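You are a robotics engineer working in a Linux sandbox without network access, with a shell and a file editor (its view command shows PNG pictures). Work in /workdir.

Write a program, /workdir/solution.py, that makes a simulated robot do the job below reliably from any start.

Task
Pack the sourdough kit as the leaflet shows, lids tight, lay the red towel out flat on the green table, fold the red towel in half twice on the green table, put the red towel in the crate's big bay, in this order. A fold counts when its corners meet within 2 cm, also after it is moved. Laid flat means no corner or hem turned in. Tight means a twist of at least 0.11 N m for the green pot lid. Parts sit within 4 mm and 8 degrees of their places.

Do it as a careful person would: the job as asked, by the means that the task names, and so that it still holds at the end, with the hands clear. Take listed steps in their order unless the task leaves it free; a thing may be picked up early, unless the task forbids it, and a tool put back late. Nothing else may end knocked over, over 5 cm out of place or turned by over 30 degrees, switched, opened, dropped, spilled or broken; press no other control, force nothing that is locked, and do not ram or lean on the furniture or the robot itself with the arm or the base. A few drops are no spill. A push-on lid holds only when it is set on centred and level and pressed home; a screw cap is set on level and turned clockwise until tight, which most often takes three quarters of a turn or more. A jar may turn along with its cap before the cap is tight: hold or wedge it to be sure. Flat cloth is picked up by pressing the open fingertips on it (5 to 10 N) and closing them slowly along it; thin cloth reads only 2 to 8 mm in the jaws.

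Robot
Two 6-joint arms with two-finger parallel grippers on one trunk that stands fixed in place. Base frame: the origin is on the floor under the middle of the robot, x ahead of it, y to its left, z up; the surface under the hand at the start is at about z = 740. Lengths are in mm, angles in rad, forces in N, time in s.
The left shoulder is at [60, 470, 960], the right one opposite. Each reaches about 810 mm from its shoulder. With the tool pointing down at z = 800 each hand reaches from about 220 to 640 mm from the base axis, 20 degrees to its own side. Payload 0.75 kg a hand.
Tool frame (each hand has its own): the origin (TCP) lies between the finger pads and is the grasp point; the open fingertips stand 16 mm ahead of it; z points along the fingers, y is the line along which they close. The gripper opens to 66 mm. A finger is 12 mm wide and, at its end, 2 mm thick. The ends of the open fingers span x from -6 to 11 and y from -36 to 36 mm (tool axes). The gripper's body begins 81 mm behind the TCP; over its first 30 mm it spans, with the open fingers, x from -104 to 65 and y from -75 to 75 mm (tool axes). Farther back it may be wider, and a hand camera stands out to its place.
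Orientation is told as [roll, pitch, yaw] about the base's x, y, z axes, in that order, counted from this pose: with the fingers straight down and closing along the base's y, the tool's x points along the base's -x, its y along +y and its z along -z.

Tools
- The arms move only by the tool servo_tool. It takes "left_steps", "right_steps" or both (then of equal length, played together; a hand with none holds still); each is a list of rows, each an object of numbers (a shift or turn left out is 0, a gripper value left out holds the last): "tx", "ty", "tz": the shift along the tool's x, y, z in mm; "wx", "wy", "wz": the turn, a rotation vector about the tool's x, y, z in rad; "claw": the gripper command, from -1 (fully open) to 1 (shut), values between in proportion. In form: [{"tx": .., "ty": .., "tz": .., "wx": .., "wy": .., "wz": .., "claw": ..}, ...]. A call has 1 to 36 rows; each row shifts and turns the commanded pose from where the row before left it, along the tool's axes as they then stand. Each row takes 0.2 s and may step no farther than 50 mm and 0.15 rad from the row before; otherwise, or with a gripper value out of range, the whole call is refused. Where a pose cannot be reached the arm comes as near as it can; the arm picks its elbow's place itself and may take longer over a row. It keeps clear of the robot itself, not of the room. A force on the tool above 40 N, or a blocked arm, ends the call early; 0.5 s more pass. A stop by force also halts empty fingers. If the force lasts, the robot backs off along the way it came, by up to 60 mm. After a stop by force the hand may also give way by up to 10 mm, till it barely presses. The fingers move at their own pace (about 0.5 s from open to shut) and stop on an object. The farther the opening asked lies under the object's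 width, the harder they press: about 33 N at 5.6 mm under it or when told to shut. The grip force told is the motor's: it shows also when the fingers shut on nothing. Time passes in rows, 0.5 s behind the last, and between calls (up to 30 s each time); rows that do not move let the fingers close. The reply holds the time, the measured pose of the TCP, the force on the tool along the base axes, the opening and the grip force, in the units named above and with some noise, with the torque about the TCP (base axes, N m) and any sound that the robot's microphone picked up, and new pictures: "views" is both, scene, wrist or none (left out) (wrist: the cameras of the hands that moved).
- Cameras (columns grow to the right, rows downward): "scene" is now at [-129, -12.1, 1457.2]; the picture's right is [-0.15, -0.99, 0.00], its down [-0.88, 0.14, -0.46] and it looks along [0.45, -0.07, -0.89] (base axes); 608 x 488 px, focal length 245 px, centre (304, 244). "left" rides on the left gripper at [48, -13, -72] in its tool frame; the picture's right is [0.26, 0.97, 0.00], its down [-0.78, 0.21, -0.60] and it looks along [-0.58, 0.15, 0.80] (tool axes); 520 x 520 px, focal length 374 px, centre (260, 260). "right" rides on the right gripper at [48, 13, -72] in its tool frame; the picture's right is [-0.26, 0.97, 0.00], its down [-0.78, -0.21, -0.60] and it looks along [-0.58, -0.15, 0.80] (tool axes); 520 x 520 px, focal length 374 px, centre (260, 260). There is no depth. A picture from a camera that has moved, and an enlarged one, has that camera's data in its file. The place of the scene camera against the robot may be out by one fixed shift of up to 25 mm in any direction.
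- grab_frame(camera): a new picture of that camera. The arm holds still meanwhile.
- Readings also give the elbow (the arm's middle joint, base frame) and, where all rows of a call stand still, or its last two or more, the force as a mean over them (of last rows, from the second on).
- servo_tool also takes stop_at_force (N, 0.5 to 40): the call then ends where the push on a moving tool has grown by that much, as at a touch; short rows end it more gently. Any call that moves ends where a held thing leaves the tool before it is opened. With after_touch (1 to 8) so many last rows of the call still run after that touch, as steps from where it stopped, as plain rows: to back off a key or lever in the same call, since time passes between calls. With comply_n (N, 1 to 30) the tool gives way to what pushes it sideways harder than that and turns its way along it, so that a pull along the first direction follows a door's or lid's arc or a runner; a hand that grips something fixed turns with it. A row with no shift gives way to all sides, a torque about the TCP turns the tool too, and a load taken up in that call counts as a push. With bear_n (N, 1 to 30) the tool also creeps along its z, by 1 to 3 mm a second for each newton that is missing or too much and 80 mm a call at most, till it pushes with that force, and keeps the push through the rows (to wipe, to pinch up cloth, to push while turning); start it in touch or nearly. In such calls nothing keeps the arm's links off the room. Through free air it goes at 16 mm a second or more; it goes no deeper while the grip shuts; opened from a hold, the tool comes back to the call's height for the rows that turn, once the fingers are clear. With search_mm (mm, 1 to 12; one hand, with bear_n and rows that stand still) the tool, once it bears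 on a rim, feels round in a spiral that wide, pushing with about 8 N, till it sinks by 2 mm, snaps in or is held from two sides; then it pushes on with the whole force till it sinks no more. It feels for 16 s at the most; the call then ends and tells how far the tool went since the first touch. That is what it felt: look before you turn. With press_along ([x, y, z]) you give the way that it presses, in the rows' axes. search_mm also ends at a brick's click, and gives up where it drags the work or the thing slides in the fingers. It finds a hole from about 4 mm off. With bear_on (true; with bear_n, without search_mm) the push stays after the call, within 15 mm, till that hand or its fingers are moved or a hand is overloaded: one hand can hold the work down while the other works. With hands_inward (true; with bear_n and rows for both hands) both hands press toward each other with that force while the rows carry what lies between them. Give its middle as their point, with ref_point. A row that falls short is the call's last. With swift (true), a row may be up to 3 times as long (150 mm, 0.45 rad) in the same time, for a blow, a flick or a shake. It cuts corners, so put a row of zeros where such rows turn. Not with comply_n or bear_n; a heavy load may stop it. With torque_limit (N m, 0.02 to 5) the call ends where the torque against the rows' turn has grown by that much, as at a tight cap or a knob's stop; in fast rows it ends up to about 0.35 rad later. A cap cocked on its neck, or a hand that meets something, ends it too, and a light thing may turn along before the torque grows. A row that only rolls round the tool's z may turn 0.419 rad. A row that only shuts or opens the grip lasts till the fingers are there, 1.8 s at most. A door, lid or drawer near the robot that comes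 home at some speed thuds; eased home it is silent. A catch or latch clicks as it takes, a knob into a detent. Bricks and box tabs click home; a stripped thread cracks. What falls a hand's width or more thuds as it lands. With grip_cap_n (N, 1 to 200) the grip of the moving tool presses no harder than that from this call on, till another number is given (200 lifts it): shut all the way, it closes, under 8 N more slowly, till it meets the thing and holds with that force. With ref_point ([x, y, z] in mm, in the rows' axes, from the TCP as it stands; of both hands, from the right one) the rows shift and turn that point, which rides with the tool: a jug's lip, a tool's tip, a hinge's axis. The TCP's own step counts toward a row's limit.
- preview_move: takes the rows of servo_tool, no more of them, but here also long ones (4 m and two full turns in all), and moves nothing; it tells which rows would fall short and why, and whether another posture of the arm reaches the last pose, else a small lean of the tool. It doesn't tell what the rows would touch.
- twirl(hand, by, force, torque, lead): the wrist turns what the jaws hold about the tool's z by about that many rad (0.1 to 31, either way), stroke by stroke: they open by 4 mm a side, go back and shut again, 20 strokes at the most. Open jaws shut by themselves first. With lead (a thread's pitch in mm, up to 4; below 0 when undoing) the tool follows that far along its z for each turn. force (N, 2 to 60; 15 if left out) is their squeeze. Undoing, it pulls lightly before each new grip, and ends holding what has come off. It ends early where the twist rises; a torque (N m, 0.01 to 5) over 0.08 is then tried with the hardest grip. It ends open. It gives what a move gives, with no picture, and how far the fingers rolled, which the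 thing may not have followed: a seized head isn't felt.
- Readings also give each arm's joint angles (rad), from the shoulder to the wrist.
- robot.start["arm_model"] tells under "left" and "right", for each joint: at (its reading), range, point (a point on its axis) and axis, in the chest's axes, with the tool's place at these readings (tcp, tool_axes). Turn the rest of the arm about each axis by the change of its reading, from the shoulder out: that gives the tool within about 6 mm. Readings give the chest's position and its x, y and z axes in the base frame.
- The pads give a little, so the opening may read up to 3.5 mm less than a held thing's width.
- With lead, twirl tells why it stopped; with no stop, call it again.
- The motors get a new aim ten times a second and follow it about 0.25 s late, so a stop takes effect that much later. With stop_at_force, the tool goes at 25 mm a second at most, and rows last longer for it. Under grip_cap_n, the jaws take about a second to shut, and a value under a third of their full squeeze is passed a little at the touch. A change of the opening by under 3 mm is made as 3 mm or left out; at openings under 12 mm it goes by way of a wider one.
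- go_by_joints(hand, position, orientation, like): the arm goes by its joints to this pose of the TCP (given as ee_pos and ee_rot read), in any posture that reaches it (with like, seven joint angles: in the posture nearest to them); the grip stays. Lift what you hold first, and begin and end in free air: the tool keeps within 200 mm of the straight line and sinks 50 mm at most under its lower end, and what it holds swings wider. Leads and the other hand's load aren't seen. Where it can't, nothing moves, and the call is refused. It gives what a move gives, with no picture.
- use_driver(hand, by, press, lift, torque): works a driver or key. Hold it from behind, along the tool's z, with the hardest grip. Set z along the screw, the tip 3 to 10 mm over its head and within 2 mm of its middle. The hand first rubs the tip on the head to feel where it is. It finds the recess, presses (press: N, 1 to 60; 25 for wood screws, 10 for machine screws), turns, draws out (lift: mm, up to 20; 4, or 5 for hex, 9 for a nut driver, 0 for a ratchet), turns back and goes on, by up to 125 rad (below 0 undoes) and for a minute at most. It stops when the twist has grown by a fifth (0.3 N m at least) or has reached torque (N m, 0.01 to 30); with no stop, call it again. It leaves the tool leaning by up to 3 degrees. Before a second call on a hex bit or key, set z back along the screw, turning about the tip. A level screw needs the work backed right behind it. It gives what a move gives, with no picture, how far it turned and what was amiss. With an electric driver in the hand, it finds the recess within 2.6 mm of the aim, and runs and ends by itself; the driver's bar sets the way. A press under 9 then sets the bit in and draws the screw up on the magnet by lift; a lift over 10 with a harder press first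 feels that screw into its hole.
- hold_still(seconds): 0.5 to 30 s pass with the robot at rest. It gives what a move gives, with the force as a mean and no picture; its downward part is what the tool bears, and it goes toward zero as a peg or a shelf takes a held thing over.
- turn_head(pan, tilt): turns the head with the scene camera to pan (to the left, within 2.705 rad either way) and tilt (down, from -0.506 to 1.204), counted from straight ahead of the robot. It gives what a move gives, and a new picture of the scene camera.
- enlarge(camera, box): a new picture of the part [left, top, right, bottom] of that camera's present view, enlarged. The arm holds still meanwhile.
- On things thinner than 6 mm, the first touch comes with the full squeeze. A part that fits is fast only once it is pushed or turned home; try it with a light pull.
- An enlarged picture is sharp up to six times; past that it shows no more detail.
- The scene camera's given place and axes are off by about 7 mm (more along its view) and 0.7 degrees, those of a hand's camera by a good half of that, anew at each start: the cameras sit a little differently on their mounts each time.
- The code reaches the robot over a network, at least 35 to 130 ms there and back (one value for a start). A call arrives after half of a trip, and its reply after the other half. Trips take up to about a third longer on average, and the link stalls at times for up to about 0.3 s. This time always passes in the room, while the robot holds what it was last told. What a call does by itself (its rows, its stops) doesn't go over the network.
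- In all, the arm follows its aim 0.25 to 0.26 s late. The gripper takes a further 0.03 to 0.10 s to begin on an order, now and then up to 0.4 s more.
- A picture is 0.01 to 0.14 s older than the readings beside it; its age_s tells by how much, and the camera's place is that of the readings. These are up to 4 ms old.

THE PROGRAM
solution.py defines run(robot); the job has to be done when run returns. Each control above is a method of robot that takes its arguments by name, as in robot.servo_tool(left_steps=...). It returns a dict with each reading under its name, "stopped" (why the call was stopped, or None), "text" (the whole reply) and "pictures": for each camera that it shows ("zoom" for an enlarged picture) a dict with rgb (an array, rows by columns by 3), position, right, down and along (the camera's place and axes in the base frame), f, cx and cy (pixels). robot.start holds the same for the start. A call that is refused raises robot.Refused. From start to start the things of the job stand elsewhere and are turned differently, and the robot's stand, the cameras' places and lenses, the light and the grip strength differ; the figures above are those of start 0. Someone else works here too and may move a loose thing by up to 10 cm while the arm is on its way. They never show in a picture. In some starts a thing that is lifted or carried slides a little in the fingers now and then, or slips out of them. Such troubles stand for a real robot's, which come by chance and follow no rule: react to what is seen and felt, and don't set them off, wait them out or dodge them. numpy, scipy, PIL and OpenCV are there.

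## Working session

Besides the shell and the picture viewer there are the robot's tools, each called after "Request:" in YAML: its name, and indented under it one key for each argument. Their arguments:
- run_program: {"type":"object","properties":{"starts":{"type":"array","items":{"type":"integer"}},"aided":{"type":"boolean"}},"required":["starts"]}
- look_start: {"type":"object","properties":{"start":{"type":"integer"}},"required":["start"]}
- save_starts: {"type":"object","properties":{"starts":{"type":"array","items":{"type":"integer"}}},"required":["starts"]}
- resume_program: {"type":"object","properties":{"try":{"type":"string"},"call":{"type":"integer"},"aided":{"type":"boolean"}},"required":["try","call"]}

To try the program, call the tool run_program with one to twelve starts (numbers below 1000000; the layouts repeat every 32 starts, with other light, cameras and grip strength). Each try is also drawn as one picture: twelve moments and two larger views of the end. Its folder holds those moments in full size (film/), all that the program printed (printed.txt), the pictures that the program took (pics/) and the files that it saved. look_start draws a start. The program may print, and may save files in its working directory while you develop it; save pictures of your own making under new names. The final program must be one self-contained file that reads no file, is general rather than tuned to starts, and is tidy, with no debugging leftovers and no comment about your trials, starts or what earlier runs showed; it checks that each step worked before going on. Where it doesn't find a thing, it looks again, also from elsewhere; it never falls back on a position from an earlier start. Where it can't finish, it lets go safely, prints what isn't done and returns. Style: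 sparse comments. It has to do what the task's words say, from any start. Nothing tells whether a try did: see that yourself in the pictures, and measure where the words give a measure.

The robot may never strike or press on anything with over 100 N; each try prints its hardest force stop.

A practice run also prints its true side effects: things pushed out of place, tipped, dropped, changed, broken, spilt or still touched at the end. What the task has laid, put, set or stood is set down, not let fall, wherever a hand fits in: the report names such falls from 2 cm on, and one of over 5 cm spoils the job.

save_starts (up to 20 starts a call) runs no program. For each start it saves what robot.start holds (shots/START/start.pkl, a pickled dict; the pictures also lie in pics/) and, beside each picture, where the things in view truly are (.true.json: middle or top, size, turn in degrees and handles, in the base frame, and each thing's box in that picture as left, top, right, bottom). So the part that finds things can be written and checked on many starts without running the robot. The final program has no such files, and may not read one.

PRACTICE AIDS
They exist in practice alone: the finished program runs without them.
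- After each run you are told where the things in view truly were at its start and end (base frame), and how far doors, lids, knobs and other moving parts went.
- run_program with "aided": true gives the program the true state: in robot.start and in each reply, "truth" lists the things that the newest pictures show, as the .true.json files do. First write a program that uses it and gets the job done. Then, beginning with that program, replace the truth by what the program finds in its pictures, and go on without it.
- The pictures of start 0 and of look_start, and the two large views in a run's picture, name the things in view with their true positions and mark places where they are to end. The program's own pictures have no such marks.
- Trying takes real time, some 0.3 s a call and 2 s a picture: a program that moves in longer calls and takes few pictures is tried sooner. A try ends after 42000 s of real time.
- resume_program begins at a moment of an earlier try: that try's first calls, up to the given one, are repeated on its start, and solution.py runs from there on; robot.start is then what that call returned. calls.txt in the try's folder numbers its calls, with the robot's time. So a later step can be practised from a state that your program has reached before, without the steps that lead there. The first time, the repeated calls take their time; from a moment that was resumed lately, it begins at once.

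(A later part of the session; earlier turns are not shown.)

```bash
cd /workdir && cat src/70_towel.py
```

```text
# ---------------------------------------------------------------- the towel

LONG, SHORT = 390.0, 350.0
GAPE = 50.0
Tip = collections.namedtuple('Tip', 'point out angle hem')
Grasp = collections.namedtuple('Grasp', 'point way play')  # the fingers close along way, give or take play degrees


class Outline:
    """The towel's outline in a scene picture, cast on the table, and its pointed places."""

    def __init__(self, view, z=TABLE + 2):
        red = morph(view.tint('red') > 0.5, cv2.MORPH_OPEN, 1)
        pale = (view.tint('table') < 0.3) & (view.rgb[..., 1] > 0.9 * np.median(view.rgb[..., 1]))
        self.view, self.stripes = view, np.float32(pale & ~red & morph(red, cv2.MORPH_CLOSE, 14))
        patches = blobs(morph(red | (self.stripes > 0), cv2.MORPH_CLOSE, 4), 3000)
        if not patches:
            raise Trouble('the towel is not in view')
        pixels = max(cv2.findContours(np.uint8(patches[0]), cv2.RETR_EXTERNAL, cv2.CHAIN_APPROX_NONE)[0], key=len)
        points = ndimage.gaussian_filter1d(view.onto(pixels[:, 0], z), 1.5, axis=0, mode='wrap')
        run = np.r_[0, np.cumsum(norm(np.diff(points, axis=0), axis=1))]
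        self.points = np.stack([np.interp(np.arange(0, run[-1], 2.0), run, column) for column in points.T], 1)
        self.area = cv2.contourArea(np.float32(self.points[:, :2])) / (LONG * SHORT)
        before, after = (unit(np.roll(self.points, 18 * way, 0) - np.roll(self.points, 3 * way, 0)) for way in (1, -1))
        angles = np.arctan2(np.cross(after, before)[:, 2], (before * after).sum(1)) % (2 * np.pi)
        bulge = self.points - ndimage.gaussian_filter1d(self.points, 8, axis=0, mode='wrap')
        height = norm(bulge, axis=1) * (angles < 140 * DEG)
        peaks = (height > 2) & (height == ndimage.maximum_filter1d(height, 25, mode='wrap'))
        self.tips = [self.tip(k, -unit(before[k] + after[k]), angles[k]) for k in np.flatnonzero(peaks)]
        show_outline(view, self)  #DBG

    def tip(self, k, out, angle):
        """The stripes run beside the long hem, so they end in the other edge of a true corner."""
        before, after = (sample(self.stripes, self.view.project(np.roll(self.points, -k, 0)[way * np.arange(4, 23)] - 9 * out)).mean()
                         for way in (-1, 1))
        is_corner = abs(before - after) > 0.15 and 60 * DEG < angle < 125 * DEG
        return Tip(self.points[k] + 1.5 * out, out, angle, spin(np.sign(before - after) * 135 * DEG * Z) @ out if is_corner else None)

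    def extreme(self, way):
        """The tip that sticks out farthest that way."""
        point = self.points[(self.points @ way).argmax()]
        close = self.points[norm(self.points - point, axis=1) < 45]
        return min([tip for tip in self.tips if norm(tip.point - point) < 25]
                   + [Tip(point, unit(point - close.mean(0)), np.pi, None)], key=lambda tip: tip.angle)

    def corners(self):
        """Near right, far right, far left and near left, from a line fitted to each side."""
        box = np.c_[cv2.boxPoints(cv2.minAreaRect(np.float32(self.points[:, :2]))), self.points[:4, 2]]
        box = box[np.argsort([bearing(corner - box.mean(0)) for corner in box])]
        lines = []
        for a, b in zip(np.roll(box, 1, 0), box):
            along, inward = unit(b - a), np.cross(Z, unit(b - a))
            s, depth = (self.points - a) @ along, (self.points - a) @ inward
            near = (np.abs(s / norm(b - a) - 0.5) < 0.4) & (depth < 0.4 * depth.max())
            slope, offset = np.polyfit(s[near], depth[near], 1) if near.sum() > 5 else (0, 0)
            normal = inward - slope * along
            lines.append(np.r_[normal[:2], -offset - normal @ a])
        meets = np.cross(lines, np.roll(lines, -1, 0))
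        return np.c_[meets[:, :2] / meets[:, 2:], box[:, 2]]

    def sides(self):
        """The lengths of the near, right, far and left side."""
        corners = self.corners()
        return norm(corners - np.roll(corners, 1, 0), axis=1)

    def flaw(self):
        """How far it strays from a four-sided shape."""
        corners = self.corners()
        sides = np.vstack([np.linspace(a, b, 30) for a, b in zip(np.roll(corners, 1, 0), corners)])
        return cKDTree(self.points).query(sides)[0].max()

    def trailing(self, arm):
        return self.extreme(unit([-1, 0.45 * arm.sign, 0]))

    def near_corners(self):
        return [self.extreme(unit([-1, side, 0])) for side in (1, -1)]

    def shows_long_hem(self):
        """Whether a whole long hem faces the robot."""
        a, b = self.near_corners()
        hem = np.linspace(a.point, b.point, 20)
        return (0.91 * LONG < a.point[1] - b.point[1] < 1.05 * LONG and max(a.angle, b.angle) < 120 * DEG
                and cKDTree(self.points).query(hem)[0].max() < 30)

    def is_flat(self):
        return self.flaw() < 10 and np.abs(self.sides() - (LONG, SHORT, LONG, SHORT)).max() < 16


def corner_grasp(point, hem, side, slant=90, play=20):
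    """A pinch with the outer fingertip just inside a corner, closing at that slant to the long hem."""
    c, s = np.cos(slant * DEG), np.sin(slant * DEG)
    way = c * hem + s * side
    return Grasp(point + (5 + 9 * s) * hem + (5 + 5 * c) * side + GAPE / 2 * way, way, play)


def tip_grasp(tip):
    if tip.hem is None:
        return Grasp(tip.point - (GAPE / 2 + 10) * tip.out, -tip.out, 40 if tip.angle < 75 * DEG else 90)
    return corner_grasp(tip.point, tip.hem, -np.sqrt(2) * tip.out - tip.hem, 80)


def reaching(arm, point, yaw, toward, least=0):
    """The tool pose with the fingertips at the point, leaning toward that bearing by as nearly least degrees as it can."""
    options = []
    for lean in sorted(range(0, 85, 3), key=lambda lean: abs(lean - least)):
        R = spin(lean * DEG * np.cross(heading(toward), Z)) @ downward(yaw)
        T = pose(point - R @ TIP, R)
        options.append((arm.strain(T), T))
        if options[-1][0] < 0.6:
            break
    return min(options, key=first)[1]


def limb(arm, T):
    """Points of the hand and the forearm."""
    q = arm.joints(T)
    elbow = arm.shoulder + spin(q[0] * Z) @ spin(q[1] * Y) @ UPPER
    core = np.vstack([np.linspace(carry(T, -110 * Z), wrist(T), 4), np.linspace(wrist(T), elbow, 10)])
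    return np.vstack([carry(T, hand_points(GAPE))] + [core + 35 * way for way in (X, Y, Z, -X, -Y, -Z)])


class Folder:
    """Works in a lane of the table to the left of the crate; the origin is the middle of the flat towel's near hem."""

    def __init__(self, rig, scene):
        self.rig, self.scene = rig, scene
        self.origin = np.array([max(scene.table.foot[0] - 342, 268),
                                max(carry(scene.crate.T, CRATE_CORNERS)[:, 1].max() + 245, 30), TABLE])
        self.yaws = {}  # of the hands that hold the towel, the latest last

    def look(self, height=2):
        return Outline(self.rig.overview(self.origin + [[-25, -400, 0], [-25, 400, 0], [480, 0, 0]], 1040), TABLE + height)

    def place(self, arm):
        return carry(arm.tool, TIP) - self.origin

    def span(self):
        places = [self.place(arm) for arm in self.yaws]
        return norm(places[0] - places[-1])

    def abreast(self, x, span, z):
        return {arm: np.array([x, arm.sign * span / 2, z]) for arm in self.yaws}

    def move(self, *legs, speed=210.0, least=0, rest=0):
        """Takes the fingertips that hold the towel through points of the lane."""
        legs = [{arm: reaching(arm, self.origin + point, self.yaws[arm], arm.radial(self.origin + point), least)
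                 for arm, point in leg.items()} for leg in legs]
        arrived = self.rig.go(*legs, speed=speed, rest=rest, touching=len(legs[0]) > 1)
        log('  moved', arrived, [(arm.side, arm.miss(T), arm.width, int(180 - tilt(T) / DEG), self.rig.reply[arm.side + '_ft_force']) for arm, T in legs[-1].items()])  #DBG
        if not arrived:
            self.jaws(self.yaws, [0])
        if any(arm.width < 0.8 for arm in self.yaws):
            raise Trouble('the towel slipped out of the fingers')

    def jaws(self, arms, widths, shifts=None):
        """Takes the fingers through the widths, while the hands shift evenly."""
        rows = {arm.side + '_steps': [{**(arm.row(shifted(arm.command, shifts[arm] / len(widths))) if shifts else {}),
                                       'claw': float(1 - 2 * width / OPEN)} for width in widths] for arm in arms}
        if self.rig.call('servo_tool', **rows)['stopped']:
            for arm in arms:
                arm.resync()

    def pinching(self, arm, grasp, relief):
        """The cost, the yaw and the tool pose of the best way to make that pinch."""
        others = [cKDTree(limb(other, other.tool)) for other in self.yaws if other is not arm]
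        options = []
        for half, off in itertools.product((-90, 90), range(-grasp.play, grasp.play + 1, 10)):
            yaw = bearing(grasp.way) + (half + off) * DEG
            for least in (0, 15, 27):
                T = reaching(arm, grasp.point, yaw, yaw, least)
                cost = relief.cost(arm, shifted(T, 6 * Z), hand_points(GAPE), 35) / 3 + abs(off) + (180 - tilt(T) / DEG) / 2
                if cost < np.inf and all(other.query(limb(arm, T))[0].min() > 20 for other in others):
                    options.append((cost + 15 * abs(wrap(yaw - arm.radial(grasp.point))), yaw, T))
                    break
        return min(options, key=first, default=(np.inf, None, None))

    def bear(self, poses, force):
        self.rig.follow({arm: arm.path(shifted(T, 10 * Z), 90) + arm.path(arm.pressing(force, T), 70, shifted(T, 10 * Z))
                         for arm, T in poses.items()}, touching=True)

    def pinch(self, plan, from_edge=True, height=2):
        """Pinches the towel where plan(outline) says. At an edge the inner fingertip stays and the outer one gathers."""
        relief = Relief(self.scene, 'towel')
        for gape in (GAPE, GAPE + 8, OPEN):
            yaws, poses, ways = {}, {}, {}
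            for arm, grasp in plan(self.look(height)).items():
                point = grasp.point * (1, 1, 0) + (TABLE + 2) * Z + from_edge * (gape - GAPE) * 0.7 * grasp.way
                cost, yaws[arm], poses[arm] = self.pinching(arm, grasp._replace(point=point), relief)
                if cost == np.inf:
                    raise Trouble('the towel cannot be reached')
                ways[arm] = poses[arm][:3, 1] * np.sign(poses[arm][:3, 1] @ grasp.way)
            if any(abs(arm.width - gape) > 2 for arm in poses):
                self.jaws(poses, [gape])
            Relief(self.scene, 'towel').travel({arm: shifted(T, 40 * Z) for arm, T in poses.items()}, 0)
            self.bear(poses, 9)
            self.jaws(poses, np.linspace(gape, 0, 7)[1:], {arm: from_edge * gape / 2 * way for arm, way in ways.items()})
            self.rig.go({arm: shifted(T, from_edge * gape / 2 * ways[arm] + 12 * Z) for arm, T in poses.items()}, speed=50)
            if any(arm.width > 4 for arm in poses):
                self.jaws(poses, [0])
            for arm, T in poses.items(): log('pinch', arm.side, carry(T, TIP), 'yaw %.0f lean %.0f' % (wrap(yaws[arm]) / DEG, 180 - tilt(T) / DEG), arm.miss(T), arm.width, gape)  #DBG
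            self.yaws.update(yaws)
            if all(arm.width > 0.8 for arm in poses):
                return ways
            self.smooth_out(ways, from_edge)
        raise Trouble('the fingers miss the towel')

    def smooth_out(self, ways, from_edge=True):
        """Opens the fingers while they bear on the table, which spreads the pleat out again."""
        self.bear({arm: shifted(arm.tool, (2 - self.place(arm)[2]) * Z) for arm in ways}, 6)
        self.jaws(ways, np.linspace(12, GAPE, 6), {arm: -from_edge * (GAPE / 2 + 6) * way for arm, way in ways.items()})
        self.withdraw(ways, 20 * Z, 50 * Z)

    def let_go(self, arms):
        """Lowers these hands to the table, unless they are empty, and opens them there."""
        high = {arm: self.place(arm) * (1, 1, 0) + 15 * Z for arm in arms if arm in self.yaws and self.place(arm)[2] > 30}
        if high:
            self.move(high)
        self.jaws(arms, [GAPE])
        self.withdraw(arms, 60 * Z)

    def withdraw(self, arms, *steps):
        for arm in arms:
            self.yaws.pop(arm, None)
        self.rig.go(*[{arm: shifted(arm.tool, step) for arm in arms} for step in steps], speed=130)
        self.rig.park(arms)

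    def stretch(self, x, z, span):
        """Moves the hands apart till the towel holds them back."""
        while span < 520:
            self.move(self.abreast(x, span, z))
            if self.span() < span - 8:
                break
            span += 16
        log('span', span, self.span())  #DBG
        return self.span() + 2

    def trail(self):
        """Lets the towel hang and lays it down with its lowest part toward the robot."""
        alone = len(self.yaws) == 1
        span, height = (140, 540) if alone else (self.span(), 420)
        self.move({arm: self.place(arm) * (1, 1, 0) + (max(self.place(a)[2] for a in self.yaws) + 60) * Z for arm in self.yaws}, least=20)
        self.yaws = {arm: -arm.sign * 50 * DEG for arm in self.yaws}
        if not alone:
            span = self.stretch(180, height, max(span, 200))
        length = np.interp(span, (140, 240, 350, 430, 490), (470, 380, 305, 255, 225))
        legs = [self.abreast(x, span, max(length + z, 15)) for x, z in ((120, 70), (-25, 40), (-15, 10), (135, -70), (315, -290))]
        if alone:
            for leg, aside in zip(legs, (70, 0, 0, 40, 130)):
                for arm, point in leg.items():
                    point[1] = arm.sign * aside - self.origin[1]
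        self.move(*legs[:2], rest=3)
        self.move(*legs[2:], speed=160, least=24)

    def first_grip(self, outline):
        if outline.area > 0.6:
            return {arm: tip_grasp(tip) for arm, tip in zip(self.rig.arms, outline.near_corners())}
        relief = Relief(self.scene, 'towel')
        tips = sorted(outline.tips, key=lambda tip: tip.angle)[:3] + [outline.extreme(way) for way in (Y, -Y)]
        _, arm, tip = min(((self.pinching(arm, tip_grasp(tip), relief)[0] / 3 + tip.angle / DEG + 30 * (tip.hem is None)
                            + 100 * (tip.point[0] < 265), arm, tip) for arm in self.rig.arms for tip in tips), key=first)
        return {arm: tip_grasp(tip)}

    def regrip(self, outline):
        """A hand takes the trailing corner on its side: the free hand, or else the one with the older grip.

        Where the towel hangs by a diagonal, that hand holds on toward which the corner's long hem runs."""
        arm, keeper = sorted(self.rig.arms, key=lambda arm: arm is list(self.yaws)[-1])
        if self.span() > LONG:
            hems = {arm: outline.trailing(arm).hem for arm in (arm, keeper)}
            arm = next((arm for arm, hem in hems.items() if hem is not None and hem[1] * arm.sign < 0), arm)
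        if arm in self.yaws:
            self.let_go([arm])
        self.pinch(lambda outline: {arm: tip_grasp(outline.trailing(arm))})

    def lay_out(self, slant):
        """Lifts the towel by its near hem and draws it over the table toward the robot."""
        def plan(outline):
            a, b = (tip.point for tip in outline.near_corners())
            return {arm: corner_grasp(corner, arm.sign * unit(b - a), np.cross(unit(a - b), Z), slant, 0)
                    for arm, corner in zip(self.rig.arms, (a, b))}

        ways = self.pinch(plan)
        turn = np.pi / 2 - bearing(self.place(self.rig.left) - self.place(self.rig.right))
        self.yaws = {arm: yaw + turn for arm, yaw in self.yaws.items()}
        inset = 5 + 5 * np.cos(slant * DEG) + GAPE * np.sin(slant * DEG)
        span, length = self.span(), SHORT - inset
        self.move({arm: self.place(arm) + (30, 0, 80) for arm in self.yaws}, self.abreast(220, span, length + 40))
        span = self.stretch(220, length + 40, span + 12)
        self.move(self.abreast(SHORT + 25, span, length + 25), rest=3)
        self.move(*[self.abreast(x, span, z) for x, z in ((SHORT + 20, length), (SHORT - 90, length - 75), (inset + 25, 40), (inset, 14))], speed=160)
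        self.smooth_out({arm: spin(turn * Z) @ way for arm, way in ways.items()})

    def recover(self):
        """Takes away the hands that hold nothing."""
        self.yaws = {arm: yaw for arm, yaw in self.yaws.items() if arm.width > 0.8}
        empty = [arm for arm in self.rig.arms if arm not in self.yaws]
        if empty:
            self.let_go(empty)

    def flatten(self):
        for _ in range(ROUNDS):
            try:
                if not self.yaws:
                    self.pinch(self.first_grip)
                self.trail()
                outline = self.look()
                if len(self.yaws) < 2 or not outline.shows_long_hem():
                    self.regrip(outline)
                    continue
                self.let_go(self.rig.arms)
                self.lay_out(next_slant())
                if self.look().is_flat():
                    return
            except Trouble as trouble:
                log('TROUBLE', trouble)  #DBG
                self.recover()
        raise Trouble('the towel does not lie flat')

    def lay(self, ends, way, length, floor=0):
        """Lays down what hangs that long from the hands, which go that way to the ends."""
        legs = [{arm: end - back * way + (floor + z) * Z for arm, end in ends.items()}
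                for back, z in ((length + 50, length + 45), (length + 45, length + 8), (length - 60, length - 60), (22, 26), (0, 14))]
        self.move(legs[0], rest=3, speed=150)
        self.move(*legs[1:], speed=140)

    def slip_off(self, way):
        """Opens the fingers a little and goes on that way, so that the pleat falls forward."""
        arms = list(self.yaws)
        self.jaws(arms, (14, 24))
        self.withdraw(arms, 14 * way + 6 * Z, 30 * way + 45 * Z)

    def fold_lengthwise(self):
        """Lifts the towel by its middle line, so that both halves hang, and lays them down together."""
        def plan(outline):
            c = outline.corners()
            ends, way = (c[2:].mean(0), c[:2].mean(0)), unit(c[1] + c[2] - c[0] - c[3])
            return {arm: Grasp(end + 18 * unit(c.mean(0) - end) + OFFSETS[0] * way, way, 0) for arm, end in zip(self.rig.arms, ends)}

        self.pinch(plan, False)
        self.yaws = {arm: -arm.sign * np.pi / 2 for arm in self.yaws}
        span, length = self.span() + 4, (SHORT - GAPE) / 2
        self.move({arm: self.place(arm) + 100 * Z for arm in self.yaws}, self.abreast(SHORT / 2, span, length + 45), speed=150)
        span = self.stretch(SHORT / 2, length + 45, span + 10)
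        self.lay(self.abreast(50, span, 0), -X, length)
        again(self, self.abreast(50, span, 0), -X, length)  #DBG
        self.slip_off(-X)

    def fold_across(self):
        arm, length = self.rig.left, (LONG - GAPE) / 2

        def plan(outline):
            c = outline.corners()
            way = unit(c[2] + c[3] - c[0] - c[1])
            return {arm: Grasp(c.mean(0) + OFFSETS[1] * way, way, 0)}

        way = -self.pinch(plan, False, 5)[arm]
        spot = self.place(arm) * (1, 1, 0)
        self.move({arm: spot + (length + 60) * Z}, speed=150)
        end = {arm: spot + (spot[1] + self.origin[1] + 10) * way}
        self.lay(end, way, length + 10)
        again(self, end, way, length + 10)  #DBG
        self.slip_off(way)

    def stow(self):
        """Lifts the folded towel by its last fold and lays it into the bay."""
        arm, crate, length = self.rig.right, self.scene.crate, LONG / 2 - GAPE - 5

        def plan(outline):
            c = outline.corners()
            way = unit(c[2] + c[3] - c[0] - c[1])
            return {arm: Grasp(c[:2].mean(0) + (GAPE / 2 + OFFSETS[2]) * way, way, 0)}

        behind = self.pinch(plan, height=8)[arm]
        turn, relief, options = self.yaws[arm] - bearing(-behind), Relief(self.scene, 'towel'), []
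        for way in np.array([X, -X, Y, -Y]) @ crate.T[:3, :3].T:
            end = carry(crate.T, Crate.BAY) + (length - LONG / 4) * way
            T = reaching(arm, end + 14 * Z, bearing(way) + turn, arm.radial(end))
            start = reaching(arm, end + (length + 45) * (Z - way), bearing(way) + turn, arm.radial(end - (length + 45) * way))
            options.append((relief.cost(arm, T, hand_points(24)) + 40 * arm.strain(start) ** 3 + 180 - tilt(T) / DEG
                            + 50 * max(way @ crate.T[:3, 1], 0), way, end))
        cost, way, end = min(options, key=first)
        log('stow', cost, way, end)  #DBG
        self.move({arm: self.place(arm) + (length + 110) * Z}, speed=150)
        snap(self.rig, 'carry')  #DBG
        self.yaws[arm] = bearing(way) + turn
        end = end - self.origin
        self.move({arm: end + (length + 110) * Z - (length + 10) * way}, rest=3, speed=150)
        self.move(*[{arm: end - back * way + z * Z} for back, z in ((length + 10, length + 20), (length - 75, length - 50), (18, 34), (0, 20))], speed=120)
        snap(self.rig, 'bay', ['right'])  #DBG
        self.slip_off(way)
```

```bash
cd /workdir && cat src/10_geom.py src/30_kin.py src/40_rig.py src/55_plan.py
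```

```text
"""Packs the sourdough kit, lays out and folds the red towel and puts it in the crate's bay."""
import collections
import contextlib
import itertools

import cv2
import numpy as np
from scipy import ndimage
from scipy.spatial import cKDTree
from scipy.spatial.transform import Rotation

TABLE = 740.0
DEG = np.pi / 180
X, Y, Z = np.eye(3)
norm = np.linalg.norm


class Trouble(Exception):
    """A step did not work."""


# ---------------------------------------------------------------- geometry

def first(option):
    return option[0]


def spin(vector):
    return cv2.Rodrigues(np.asarray(vector, float))[0]


def pose(p=(0, 0, 0), R=np.eye(3)):
    T = np.eye(4)
    T[:3, :3], T[:3, 3] = R, p
    return T


def standing(xy, yaw=0.0, z=TABLE):
    return pose([xy[0], xy[1], z], spin(yaw * Z))


def inverse(T):
    return pose(-T[:3, :3].T @ T[:3, 3], T[:3, :3].T)


def carry(T, points):
    return np.asarray(points, float) @ T[:3, :3].T + T[:3, 3]


def shifted(T, by):
    return pose(T[:3, 3] + by, T[:3, :3])


def nudged(T, twist):
    return pose(T[:3, 3] + twist[:3], spin(twist[3:]) @ T[:3, :3])


def gap(A, B):
    return np.r_[B[:3, 3] - A[:3, 3], Rotation.from_matrix(B[:3, :3] @ A[:3, :3].T).as_rotvec()]


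def unit(v):
    v = np.asarray(v, float)
    return v / (norm(v, axis=-1, keepdims=True) + 1e-12)


def wrap(angle):
    return (angle + np.pi) % (2 * np.pi) - np.pi


def bearing(v):
    return np.arctan2(v[1], v[0])


def heading(angle):
    return np.array([np.cos(angle), np.sin(angle), 0.0])


def tilt(T):
    return np.arccos(np.clip(T[2, 2], -1, 1))


def upright(T, p):
    return standing(p, bearing(T[:3, 0]), p[2])


def spread(*sigmas):
    """Covariance of a twist from three deviations in mm and three in degrees."""
    return np.diag((np.array(sigmas, float) * [1, 1, 1, DEG, DEG, DEG] + 1e-5) ** 2)


def downward(yaw, lean=0.0):
    """Tool axes with the fingers pointing down, leaning toward the bearing yaw."""
    return spin(yaw * Z) @ spin((np.pi - lean) * Y)
# ---------------------------------------------------------------- arm geometry

UPPER = np.array([59.4, 0, 300.0])
LINKS = (0 * Z, UPPER, 300 * Z, 0 * Z, 199.7 * Z, 0 * Z)
AXES = (Z, Y, Y, Z, Y, Z)
REACH = 602.0


def forward(shoulder, q):
    """The tool pose and its Jacobian."""
    p, R, joints = shoulder, np.eye(3), []
    for axis, link, angle in zip(AXES, LINKS, q):
        joints.append((p, R @ axis))
        R = R @ spin(axis * angle)
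        p = p + R @ link
    return pose(p, R), np.array([np.r_[np.cross(axis, p - at), axis] for at, axis in joints]).T


def wrist(T):
    return carry(T, -LINKS[4])


def backward(shoulder, T):
    w = wrist(T) - shoulder
    a, b = norm(UPPER), norm(LINKS[2])
    d = min(norm(w), a + b - 0.01)
    rise = np.arccos((a * a + d * d - b * b) / (2 * a * d))
    bend = np.arccos((d * d - a * a - b * b) / (2 * a * b))
    crook = np.arctan2(UPPER[0], UPPER[2])
    q = [bearing(w), np.arctan2(norm(w[:2]), w[2]) - rise - crook, bend + crook]
    R = (spin(q[0] * Z) @ spin((q[1] + q[2]) * Y)).T @ T[:3, :3]
    return np.array(q + [bearing(R[:, 2]), np.arccos(np.clip(R[2, 2], -1, 1)), np.arctan2(R[2, 1], -R[2, 0])])


def weight_moments(q):
    """Roughly what each joint bears of the arm's weight, in N m."""
    T, J = forward(0 * Z, q)
    hand = J[2] + np.cross(J[3:].T, -110 * T[:3, 2])[:, 2]
    upper, fore = (spin(q[1] * Y) @ UPPER)[0], 300 * np.sin(q[1] + q[2])
    return (-7 * hand + [0, 12 * upper + 4 * fore, 4 * fore, 0, 0, 0]) / 1000
# ---------------------------------------------------------------- the robot

OPEN = 66.0
TIP = np.array([3.4, 0, 15.7])
PAD = np.array([2.6, 0, 11.7])
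FIXED = spread(0, 0, 0, 0, 0, 0)
STIFFNESS = np.array([345, 345, 345, 200, 200, 200]) * 1000.0
ROW_KEYS = ('tx', 'ty', 'tz', 'wx', 'wy', 'wz')


class Arm:
    """One arm. Poses are true ones: the errors of its readings are learnt from its camera."""

    def __init__(self, rig, side):
        self.rig, self.side = rig, side
        self.shoulder = np.array(rig.reply['arm_model'][side]['point'][1]) + np.round(rig.reply['chest position'])
        self.sign = np.sign(self.shoulder[1])
        self.errors = np.zeros(18)  # joint zeros, twist of the base, twist of the tool
        self.doubt = np.diag(np.r_[(DEG * np.array([1, .3, .4, 2.5, 2, 2.5])) ** 2,
                                   np.diag(spread(15, 15, 2, .15, .15, .1)), np.diag(spread(.8, .7, .5, .25, .3, .1))])
        self.mount = inverse(self.reading) @ camera_pose(rig.reply['pictures'][side])
        self.slack = np.zeros(6)
        self.command = pose(self.compensated(self.angles)[:3, 3], downward(0))
        self.bias = np.zeros(6)
        self.aim = self.load = self.hold = None

    @property
    def reading(self):
        R = Rotation.from_euler('xyz', self.rig.reply[self.side + '_ee_rot']).as_matrix()
        return pose(self.rig.reply[self.side + '_ee_pos'], R @ downward(0))

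    @property
    def angles(self):
        return backward(self.shoulder, self.reading)

    @property
    def width(self):
        return self.rig.reply[self.side + '_grip_width']

    @property
    def tool(self):
        return self.true(self.angles, self.errors)

    def frames(self, errors):
        return nudged(pose(self.shoulder), errors[6:12]), nudged(pose(), errors[12:])

    def true(self, q, errors):
        base, tool = self.frames(errors)
        return base @ forward(0 * Z, q + errors[:6])[0] @ tool

    def joints(self, T):
        base, tool = self.frames(self.errors)
        return backward(0 * Z, inverse(base) @ T @ inverse(tool)) - self.errors[:6]

    def strain(self, T):
        """0 where the arm reaches the pose with ease, 1 at its limits."""
        w = wrist(T) - self.shoulder - self.errors[6:9]
        if norm(w) > REACH:
            return (norm(w) - REACH) / 40 + 1
        q = self.joints(T)
        return max(0, (norm(w) - REACH) / 40 + 1, (220 - norm(w[:2])) / 70, (0.55 - q[4]) / 0.33, (q[4] - 1.9) / 0.25,
                   (abs(q[5]) - 2.5) / 0.45, (abs(q[3]) - 2.4) / 0.5, (q[1] - 1.1) / 0.11)

    def radial(self, point):
        return bearing(point[:2] - self.shoulder[:2])

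    def compensated(self, q):
        """The command under which the joints come to rest at q, given their sag and friction."""
        load = weight_moments(q)
        friction = np.array([4.0, 3.6 + 1.15 * abs(load[1]), 7.0, 2.2, 1.8, 5.0])
        return forward(self.shoulder, q + (friction * self.slack - 2.9 * load) / 1000)[0]

    def path(self, goal, speed=210.0, start=None, least=1):
        start = self.tool if start is None else start
        qa, qb = self.joints(start), self.joints(goal)
        a, b = start[:3, 3], goal[:3, 3]
        halfway = self.true((qa + qb) / 2, self.errors)
        turn = norm(gap(start, halfway)[3:]) + norm(gap(halfway, goal)[3:])
        count = int(np.ceil(max(norm(b - a) / (0.2 * speed), turn / 0.11, np.abs(qb - qa).max() / 0.2, least)))
        strides = np.ones(count) if count < 2 else np.r_[0.5, np.ones(count - 1), 0.6, 0.2]
        return [pose(a + s * (b - a), self.true(qa + s * (qb - qa), self.errors)[:3, :3])
                for s in np.cumsum(strides) / strides.sum()]

    def row(self, command):
        step = gap(pose(), inverse(self.command) @ command)
        step /= max(1, norm(step[:3]) / 49.5, norm(step[3:]) / 0.149)
        self.command = self.command @ nudged(pose(), step)
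        return dict(zip(ROW_KEYS, map(float, step)))

    def rows(self, path):
        rows, last = [], self.angles
        for T in path:
            q = self.joints(T)
            self.slack = np.clip(self.slack + (q - last) / 0.004, -1, 1)
            rows.append(self.row(nudged(self.compensated(q), self.bias)))
            last = q
        return rows

    def resync(self):
        self.command, self.bias = self.reading, np.zeros(6)

    def go(self, *goals, **options):
        return self.rig.go(*[{self: goal} for goal in goals], **options)

    def miss(self, goal, point=TIP):
        return carry(self.tool, point) - carry(goal, point)

    def nudge(self, by, point=TIP):
        """A small shift of a point of the tool. The wrist, whose joints stick least, makes most of it."""
        centre = wrist(self.command)
        lever = carry(self.command, point) - centre
        turn = 0.7 * np.cross(lever, by * (1, 1, 0)) / (lever @ lever)
        command = pose(centre + by - np.cross(turn, lever), spin(turn) @ self.command[:3, :3]) @ pose(LINKS[4])
        self.act([self.row(command)])

    def lower(self, goal, point=TIP, stride=3.0, push=6.0, gate=None):
        """Sinks to the goal in short steered steps, or till the command is ahead by push; returns the height left.

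        Down to the height gate it sinks slowly unless it is well centred."""
        lag, miss = 0.0, self.miss(goal, point)
        for _ in range(40):
            if miss[2] < 0.7 or lag > push:
                break
            down = min(stride, miss[2] + 0.5)
            if gate is not None and gate + 1 < miss[2] < gate + 7 and norm(miss[:2]) > 1.0:
                down = 1.2
            self.nudge(np.r_[-0.6 * np.clip(miss[:2], -4, 4), -down], point)
            height, miss = miss[2], self.miss(goal, point)
            lag = max(0.85 * lag + down - (height - miss[2]), 0)
            log('     lower', miss, '%.1f' % lag)  #DBG
        return miss[2]

    def pressing(self, force, start):
        """The command, past the pose start, under which the joints push straight down."""
        q = self.joints(start)
        return self.true(q - force * forward(0 * Z, q)[1][2] / STIFFNESS, self.errors)

    def press(self, force, start):
        return self.rig.follow({self: self.path(self.pressing(force, start), 80, self.aim)}, touching=True)

    def roll(self, angle, step=0.14, **options):
        """Turns the last joint alone."""
        count = int(np.ceil(abs(angle) / step))
        self.command = self.command @ pose(R=spin(angle * Z))
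        return self.act([{'wz': float(angle / count)}] * count, **options)

    def grip(self, opening, steps=1, **options):
        claws = 1 - 2 * np.linspace(self.width, opening, steps + 1)[1:] / OPEN
        return self.act([{'claw': float(np.clip(claw, -1, 1))} for claw in claws], **options)

    def check_load(self):
        if self.load and self.width < max(self.load.width - 12, 0.8):
            part, self.load = self.load, None
            raise Trouble(f'the {part.name} slipped out of the fingers')

    def act(self, rows, **options):
        reply = self.rig.call('servo_tool', **{self.side + '_steps': rows}, **options)
        if 'bear_n' in options or reply['stopped']:
            self.resync()
        return reply

    def picture(self):
        """What the hand's camera sees, placed in the tool frame."""
        shot = self.rig.call('grab_frame', camera=self.side)['pictures'][self.side]
        return View(shot['rgb'], self.mount, shot['f'], (shot['cx'], shot['cy']))

    def find_mount(self, views):
        """Places the camera by the outline of the open fingers, against the brightest of all the backgrounds."""
        view = View(np.max([view.rgb for view in views], 0), self.mount, views[0].f, views[0].centre + 0.5)
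        fingers = Fingers(self.width)
        slide(view, fingers, [pose()], np.array(list(itertools.product(range(-12, 13), repeat=3))))
        view.T, fingers.T = inverse(fingers.T) @ view.T, pose()
        align(view, {fingers: FIXED}, (), spread(5, 4, 5, .3, .3, .3), (4, 3, 2, 2), self.mount, any_edge=True)
        log('  mount', self.side, '%.2f' % align(view, {fingers: FIXED}, reaches=(2,), any_edge=True)[0][fingers], tw(gap(self.mount, view.T)))  #DBG
        self.mount = view.T

    def camera_model(self):
        """The camera's pose, and how it changes with the errors."""
        q = self.angles
        T = self.true(q, self.errors) @ self.mount
        return T, np.array([gap(T, self.true(q, self.errors + 1e-5 * e) @ self.mount) for e in np.eye(18)]).T * 1e5


class Rig:
    """The robot: both arms and the scene camera."""

    def __init__(self, robot):
        self.robot, self.reply = robot, robot.start
        self.left, self.right = Arm(self, 'left'), Arm(self, 'right')
        self.arms = self.left, self.right
        self.head, self.sounds = None, ''

    def call(self, name, **arguments):
        reply = getattr(self.robot, name)(**arguments)
        record(name, arguments, reply)  #DBG
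        self.sounds += str(reply.get('heard', ''))
        if 'left_ee_pos' in reply:
            self.reply = reply
        return reply

    def follow(self, paths, rest=0, touching=False, **options):
        """Plays the paths together; tells whether they ran to their end."""
        count = max(map(len, paths.values())) + rest
        for arm, path in paths.items():
            arm.aim = path[-1]
        rows = {arm: arm.rows(path + path[-1:] * (count - len(path))) for arm, path in paths.items()}
        for at in range(0, count, 36):
            reply = self.call('servo_tool', **{arm.side + '_steps': rows[arm][at:at + 36] for arm in paths},
                              **options)
            if reply['stopped'] or any('out of reach' in key for key in reply):
                for arm in paths:
                    arm.resync()
                return False
        if not touching:
            for arm in paths:
                arm.bias = gap(arm.compensated(arm.angles), arm.command)
        return True

    def go(self, *legs, speed=210.0, **options):
        """Moves the arms in step through the legs, each of which gives a pose for every arm that moves."""
        paths = {arm: [arm.tool] for arm in legs[0]}
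        for leg in legs:
            count = max(len(arm.path(goal, speed, paths[arm][-1])) for arm, goal in leg.items())
            for arm, goal in leg.items():
                paths[arm] += arm.path(goal, speed, paths[arm][-1], max(count - 2, 1))
        return self.follow({arm: path[1:] for arm, path in paths.items()}, **options)

    def park(self, arms=None):
        paths = {}
        for arm in arms or self.arms:
            goal = pose([290, arm.sign * 620, 1000], downward(0))
            if norm(gap(arm.tool, goal)[:3]) > 40:
                raised = shifted(arm.tool, max(900 - arm.tool[2, 3], 0) * Z)
                paths[arm] = arm.path(raised) + arm.path(goal, start=raised)
        if paths:
            self.follow(paths)

    def face(self, pan, tilt):
        self.call('turn_head', pan=pan, tilt=tilt)
        self.call('hold_still', seconds=0.5)
        shot = self.call('grab_frame', camera='scene')['pictures']['scene']
        self.head = View(shot['rgb'], camera_pose(shot), shot['f'], (shot['cx'], shot['cy']))

    def overview(self, points, f):
        """An enlarged scene picture of focal length f, tiled so as to cover the points."""
        size = self.head.size
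        pixels = np.clip(self.head.project(points), 0, size)
        tile = size * self.head.f / f
        counts = np.minimum(np.ceil(np.ptp(pixels, axis=0) / tile - 0.02), size // tile).astype(int)
        corner = np.clip((pixels.min(0) + pixels.max(0) - counts * tile) / 2, 0, size - counts * tile)
        shots = [[self.call('enlarge', camera='scene', box=np.r_[corner + tile * (i, j), corner + tile * (i + 1, j + 1)]
                            .tolist())['pictures']['zoom'] for i in range(counts[0])] for j in range(counts[1])]
        shot = shots[0][0]
        return View(np.vstack([np.hstack([shot['rgb'] for shot in row]) for row in shots]),
                    self.head.T, shot['f'], (shot['cx'], shot['cy']))
# ---------------------------------------------------------------- keeping clear

PLATE = 200, 833  # front edge and top of the plate that bears the arms
BODY = np.array([[x, y, -81.0] for x in np.linspace(-104, 65, 13) for y in np.linspace(-75, 75, 11)
                 if abs(x) < 50 or abs(y) < 40]
                + [[65, y, z] for z in np.linspace(-72, -150, 6) for y in np.linspace(-45, 45, 7)])


def hand_points(opening):
    fingers = [[x, side * (opening / 2 + y), TIP[2] - d] for d in range(0, 97, 8) for side in (-1, 1)
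               for x in np.linspace(-3 - .353 * d, 10 + .196 * d, 3 + d // 30) for y in (.095 * d, 2 + .445 * d)]
    return np.vstack([fingers, BODY])


class Relief:
    """How high things stand on the table, widened by margins of -1 to 4 cells."""

    def __init__(self, scene, *without):
        heights = TABLE + np.maximum(scene.towel * ('towel' not in without), scene.leaflet)
        heights[GRID[..., 0] < PLATE[0]] = PLATE[1]
        for thing in scene.known:
            if thing not in without:
                for corners in thing.corners():
                    corners = carry(thing.T, corners)
                    heights = np.maximum(heights, footprint(corners) * np.float32(corners[:, 2].max()))
        self.rig, self.heights = scene.rig, heights
        self.maps = np.array([cv2.erode(heights, disk(1))] + [cv2.dilate(heights, disk(margin)) for margin in range(5)])

    def depths(self, points):
        """How deep the points reach into the relief, for each margin."""
        i, j = cells(points).T
        return (self.maps[:, i, j] - points[:, 2]).max(1)

    def cost(self, arm, T, points, rise=80):
        """How awkward and how tight the pose is; about 40 at the limit of what can be done."""
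        strain = max(arm.strain(T), arm.strain(shifted(T, rise * Z)))
        if strain > 1:
            return np.inf
        depths, q = self.depths(carry(T, points)), arm.joints(T)
        return (np.inf if depths[0] > 0 else
                np.clip(depths[1:], 0, 8) @ (6, 2, 1, .5, .3) + 40 * strain ** 3 + 2 * abs(q[3]) + 1.5 * q[5] ** 2)

    def best_pose(self, arm, place, hold, opening, turns=24):
        """The cost and the tool pose of the best way to have a thing, held so, at that place."""
        points, best = hand_points(opening), (np.inf, None)
        for turn in range(turns):
            T = place @ pose(R=spin(2 * np.pi * turn / turns * Z)) @ inverse(hold)
            if abs(T[2, 1]) < 0.15:
                best = min(best, (self.cost(arm, T, points), T), key=first)
        return best

    def route(self, arm, goal):
        """Up, across over everything and down to the goal."""
        points, path = hand_points(arm.width), [arm.tool]
        if arm.load:
            points = np.vstack([points] + [carry(arm.hold, corners) for corners in arm.load.corners()])
        top = max(T[2, 3] + self.depths(carry(T, points))[-1] for T in path + arm.path(goal, 60)) + 15
        if not arm.load and norm(arm.miss(goal)[:2]) > 40:
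            top = max(top, TABLE + 95)
        for T in [shifted(T, (top - T[2, 3]) * Z) for T in (arm.tool, goal) if T[2, 3] < top] + [goal]:
            path += arm.path(T, start=path[-1])
        return path[1:]

    def travel(self, goals, rest=2):
        for _ in range(3):
            self.rig.follow({arm: self.route(arm, goal) for arm, goal in goals.items()}, rest)
            for arm in goals:
                arm.check_load()
            if all(norm(arm.miss(goal)) < 12 for arm, goal in goals.items()):
                return
        raise Trouble('an arm is held up')
```

```bash
cd /workdir && cat src/50_scene.py
```

```text
# ---------------------------------------------------------------- what is on the table

POTS = (('green', 52, 62), ('yellow', 47, 56), ('purple', 42, 50), ('blue', 37, 44))
CELL = 4.0
GRID = np.stack(np.meshgrid(np.arange(140, 1080, CELL), np.arange(-920, 800, CELL), TABLE, indexing='ij'), -1)[:, :, 0]
STILL = spread(.4, .4, 0, 0, 0, .1)
LOOSE = spread(12, 12, 0, 0, 0, 8)


def disk(radius):
    return cv2.getStructuringElement(cv2.MORPH_ELLIPSE, (2 * radius + 1,) * 2)


def morph(mask, operation, radius):
    return cv2.morphologyEx(np.uint8(mask), operation, disk(radius)) > 0


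def cells(points):
    return np.clip(np.rint((points[..., :2] - GRID[0, 0, :2]) / CELL), 0, np.array(GRID.shape[:2]) - 1).astype(np.int32)


def footprint(points):
    hull = cv2.convexHull(cells(points)[:, ::-1].copy())
    return cv2.fillConvexPoly(np.zeros(GRID.shape[:2], np.float32), hull, 1.0)


class Scene:
    """The things on the table, as last seen."""

    def __init__(self, rig):
        self.rig = rig
        self.table, self.crate = Table(), Crate()
        self.pots, self.lids = [], []
        for (tint, width, height), (x, y, _) in zip(POTS, Crate.HOLES):
            r = width / 2
            self.pots.append(Thing(tint + ' pot', tint, [drum(r + .1, .4, height - 14), drum(r - 2.6, 20, height - 1.3)],
                                   [((0, 0, height), r - 4.6)], pose([x, y, Crate.FLOOR])))
            self.lids.append(Thing(tint + ' lid', tint, [drum(r + .85, 0, 14.5)],
                                   seat=pose([x, y, Crate.FLOOR + height - 11])))
        self.brush = Thing('brush', 'wood', [drum(18.3, .4, 22), drum(19, 22, 31.5), drum(12.5, 42, 53.5)],
                           seat=pose([*Crate.HOLES[4][:2], Crate.FLOOR]))
        self.scraper = Thing('scraper', 'white', [block((-40, -2, 0), (40, 2, 60))],
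                             seat=pose(Crate.SLOT + Crate.FLOOR * Z))
        self.rest = Thing('scraper rest', 'wood', [block((-40, -20, 0), (40, 20, 6)), block((-36, -7, 6), (36, 7, 18))])
        self.rest.width = 14
        self.parts = [self.scraper, self.brush] + self.pots + self.lids
        self.packed = []
        self.towel = self.leaflet = None

    @property
    def known(self):
        return [thing for thing in [self.crate, self.rest] + self.parts if thing.T is not None]

    def on_table(self, points, margin=0.0):
        return (np.abs(carry(inverse(self.table.T), points)[..., :2]) < self.table.solids[0][1][:2] - margin).all(-1)

    def overview(self):
        low, high, _ = self.table.solids[0]
        corners = [[x, y, z] for x, z in ((low[0] - 15, 0), (high[0], 45)) for y in (low[1] - 20, high[1] + 20)]
        return self.rig.overview(carry(self.table.T, corners), 1080)

    def find_table(self):
        """Finds the table and the crate, and from their edges the scene camera's true pose."""
        self.rig.face(0.0, 0.85)
        head = self.rig.head
        patches = blobs(morph(sample(head.tint('table'), head.project(GRID)) > 0.5, cv2.MORPH_OPEN, 3), 10000)
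        if not patches:
            raise Trouble('the green table is not in view')
        low, high = np.percentile(GRID[patches[0]], (0.5, 99.5), axis=0)
        self.table.T = standing([high[0] - 345, (low[1] + high[1]) / 2])
        view = self.overview()
        doubt, free = spread(1, 1, 20, 1.5, 1.5, 1.5), spread(80, 80, 0, 0, 0, 0)
        align(view, {self.table: free}, (), doubt, (40, 30, 20, 10, 6, 3), head.T)
        self.find_crate(view)
        align(view, {self.table: free, self.crate: LOOSE}, [self.crate], doubt, (4, 2, 2), head.T)
        head.T = view.T
        return view

    def best_place(self, view, thing, guesses, reach=24):
        """Tries the guessed poses and leaves the thing at the best; returns how well it fits there."""
        options = []
        others = self.known
        for thing.T in guesses:
            score, shift = match(view, [(thing.tint, trace(view, thing, others))], reach)
            middle = thing.middle
            options.append((score, shifted(thing.T, view.onto(view.project(middle) + shift, middle[2]) - middle)))
        fits = []
        for score, thing.T in sorted(options, key=lambda option: -option[0])[:3]:
            found = align(view, {thing: LOOSE}, others)[0][thing]
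            fits.append(((score + found) / 2, thing.T))
        score, thing.T = max(fits, key=first, default=(0, None))
        return score

    def find_crate(self, view):
        warm = (np.abs(view.chroma - np.float32([.28, -.42])) < (.21, .32)).all(2).astype(np.float32)
        plan = (sample(warm, view.project(GRID + 18 * Z)) > 0.5) & self.on_table(GRID)
        guesses = []
        for patch in blobs(morph(ndimage.binary_fill_holes(plan), cv2.MORPH_OPEN, 4), 2000)[:1]:
            centre, (a, b), angle = cv2.minAreaRect(np.float32(GRID[patch][:, :2]))
            guesses = [standing(centre, (angle + 90 * (a > b) + half + more) * DEG)
                       for half in (0, 180) for more in (-4, -2, 0, 2, 4)]
        if self.crate.T is not None:
            guesses.append(self.crate.T)
        if self.best_place(view, self.crate, guesses) < 0.35:
            raise Trouble('the crate is not in view')
        self.follow_crate()

    def follow_crate(self):
        for part in self.packed:
            part.T = self.crate.T @ part.seat

    def find_part(self, view, part):
        marked = morph(view.tint(part.tint) > 0.5, cv2.MORPH_OPEN, 1)
        stats, centres = cv2.connectedComponentsWithStats(np.uint8(marked))[2:]
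        z = TABLE + 6 * (part is self.scraper)
        spots = view.onto(centres[(stats[:, 4] > 120) & (stats[:, 4] < 15000)], z + part.height / 2)
        yaws = np.arange(0, 180, 15) * DEG if part is self.scraper else (0,)
        part.T = None
        score = self.best_place(view, part, [standing(spot, yaw, z) for spot in spots[self.on_table(spots)] for yaw in yaws])
        log('  find', part.name, round(score, 2))  #DBG
        if score < 0.35:
            part.T = None

    def find_clutter(self, view):
        """Estimates the heights of the towel and of the leaflet, which leans away from its foot."""
        inside = self.on_table(GRID, 12)
        self.towel = np.zeros(GRID.shape[:2], np.float32)
        red = (sample(view.tint('red'), view.project(GRID + 12 * Z)) > 0.5) & inside
        for patch in blobs(morph(red, cv2.MORPH_CLOSE, 4), 300):
            self.towel[patch] = np.minimum(15 + 1.5 * CELL * ndimage.distance_transform_edt(patch), 60)[patch]
        self.leaflet = np.zeros_like(self.towel)
        white = (sample(view.tint('white'), view.project(GRID)) > 0.5) & inside
        for patch in blobs(morph(morph(white, cv2.MORPH_CLOSE, 1), cv2.MORPH_OPEN, 2), 1200):
            behind = np.cumsum(footprint(GRID[patch]), axis=0) * CELL
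            self.leaflet = np.maximum(self.leaflet, np.minimum(2.8 * behind, 280), dtype=np.float32)

    def survey(self):
        """Looks at the whole table with the arms out of the way."""
        self.rig.park()
        if self.table.T is None:
            view = self.find_table()
        else:
            view = self.overview()
            self.find_crate(view)
        wanted = [part for part in self.pots + [self.scraper, self.brush] + self.lids
                  if part not in self.packed and all(arm.load is not part for arm in self.rig.arms)]
        for part in wanted:
            part.T = None
        for part in wanted:
            self.find_part(view, part)
            if part is self.scraper and part.T is not None:
                self.rest.T = shifted(part.T, -6 * Z)
        align(view, {thing: LOOSE for thing in self.known if thing in wanted + [self.rest]}, self.known)
        self.find_clutter(view)
        show('survey', view, self.known + [self.table], self.known)  #DBG
        return view

    def sight(self, arm, target=None, view=None):
        """Looks through the hand's camera: places what it holds and the target, and learns the arm's errors.

        Returns the share of each thing's outline that was seen."""
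        view = view or arm.picture()
        view.T = arm.mount
        Fingers(arm.width).mask(view)
        held = self.check_hold(arm, view) if arm.load and arm.load.is_round else 0
        expected, slopes = arm.camera_model()
        doubt = slopes @ arm.doubt @ slopes.T + spread(.3, .3, .3, .08, .08, .08)
        others = self.known
        marks = [thing for thing in others if all(a.load is not thing for a in self.rig.arms)]
        view.T, reaches = expected, (6, 4, 2.5, 2)
        if np.trace(doubt[3:, 3:]) > (0.8 * DEG) ** 2 or np.trace(doubt[:3, :3]) > 4 ** 2:
            aim(view, marks, others, 88, range(-9, 10, 3))
            aim(view, marks, others, 16, range(-2, 3))
            reaches = (20, 14, 10, 8) + reaches
        elif target is not None:
            self.best_place(view, target, [target.T], 30)
        loose = {thing: LOOSE if thing is target else spread(1.5, 1.5, 1, 1, 1, .1) if thing in self.packed else STILL
                 for thing in marks}
        found, left = align(view, {**loose, self.table: spread(.4, .4, .3, 0, 0, .03)}, others, doubt, reaches, expected)
        change = gap(expected, view.T)
        if max(found.values()) > 0.6 and change @ np.linalg.solve(doubt, change) < 40:
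            gain = arm.doubt @ slopes.T @ np.linalg.inv(doubt)
            arm.errors += gain @ change
            arm.doubt -= gain @ (doubt - left) @ gain.T
            arm.doubt[6:9, 6:9] += 0.02 * np.eye(3)
        log('  sight', arm.side, tw(change), 'chi %.1f' % (change @ np.linalg.solve(doubt, change)), 'held %.2f' % held, {t.name: round(float(f), 1) for t, f in found.items() if f > 0 or t is target})  #DBG
        if arm.load:
            arm.load.T, found[arm.load] = arm.tool @ arm.hold, held
        if target is not None:
            seen = arm.tool @ arm.mount @ inverse(view.T) @ target.T
            target.T = shifted(target.T, (seen[:3, 3] - target.foot) * (1, 1, 0))
        show(arm.side, view, others + [self.table], others)  #DBG
        self.follow_crate()
        return found

    def check_hold(self, arm, view):
        """Finds how a round part sits in the fingers, where it may have slid or pivoted."""
        part = arm.load
        pivoted = [pose(PAD, spin(angle * DEG * Y)) @ pose(-PAD) @ arm.hold for angle in range(-18, 19, 3)]
        slide(view, part, pivoted, np.array([[x, 0, z] for x in range(-8, 9) for z in range(-8, 11)]))
        found = align(view, {part: spread(2, 1, 2, 2, 3, 1)}, reaches=(7, 5, 3, 2, 2), any_edge=True)[0][part]
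        log('  hold', part.name, '%.2f' % found, tw(gap(arm.hold, part.T)))  #DBG
        show('hold', view, [part])  #DBG
        if found > 0.6:
            arm.hold = part.T
        part.T = arm.tool @ arm.hold
        return found

    def follow_moved_crate(self):
        """Finds the crate again near its last place, while an arm may hide some of it."""
        guesses = [self.crate.T @ pose(R=spin(angle * DEG * Z)) for angle in range(-30, 31, 3)]
        if self.best_place(self.overview(), self.crate, guesses, 120) < 0.3:
            raise Trouble('the crate is not in view')
        self.follow_crate()

    def check_blade(self, arm):
        """Finds from the scene camera how the scraper sits in the fingers."""
        part = arm.load
        part.T = arm.tool @ arm.hold
        view = self.rig.overview(part.middle + [[-20, -20, -20], [20, 20, 20]], 1400)
        axes = np.kron(np.eye(2), part.T[:3, :3])
        found = align(view, {part: axes @ spread(6, .3, 6, .1, 8, .1) @ axes.T}, reaches=(20, 14, 9, 6, 4, 2.5))[0][part]
        log('  blade', '%.2f' % found, tw(gap(arm.hold, inverse(arm.tool) @ part.T)))  #DBG
        show('blade', view, [part])  #DBG
        if found > 0.35:
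            arm.hold = inverse(arm.tool) @ part.T
        part.T = arm.tool @ arm.hold
        truth(part)  #DBG

    def calibrate(self):
        """Shows each hand's camera the things on its side from several poses."""
        parts = np.mean([part.foot for part in self.parts if part.T is not None], 0)
        marks = {self.rig.left: parts, self.rig.right: carry(self.crate.T, -80 * Y)}
        stations = []
        for turn, lean, back, z in ((0, 0, 150, 1010), (-60, 0, 120, 930), (0, 28, 190, 920), (60, 0, 120, 930)):
            goals = {}
            for arm, mark in marks.items():
                yaw = arm.radial(mark) + turn * DEG
                spot = (mark - back * heading(yaw) - arm.shoulder)[:2]
                spot = arm.shoulder[:2] + unit(spot) * np.clip(norm(spot), 240 + 3 * lean, 430)
                goals[arm] = pose([*spot, z], downward(bearing(mark[:2] - spot + 40 * heading(yaw)[:2]), lean * DEG))
            self.rig.go(goals, rest=2)
            stations.append((self.rig.reply, {arm: arm.picture() for arm in marks}))
        for arm in marks:
            arm.find_mount([views[arm] for _, views in stations])
        for self.rig.reply, views in stations:
            for arm, view in views.items():
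                self.sight(arm, view=view)
```

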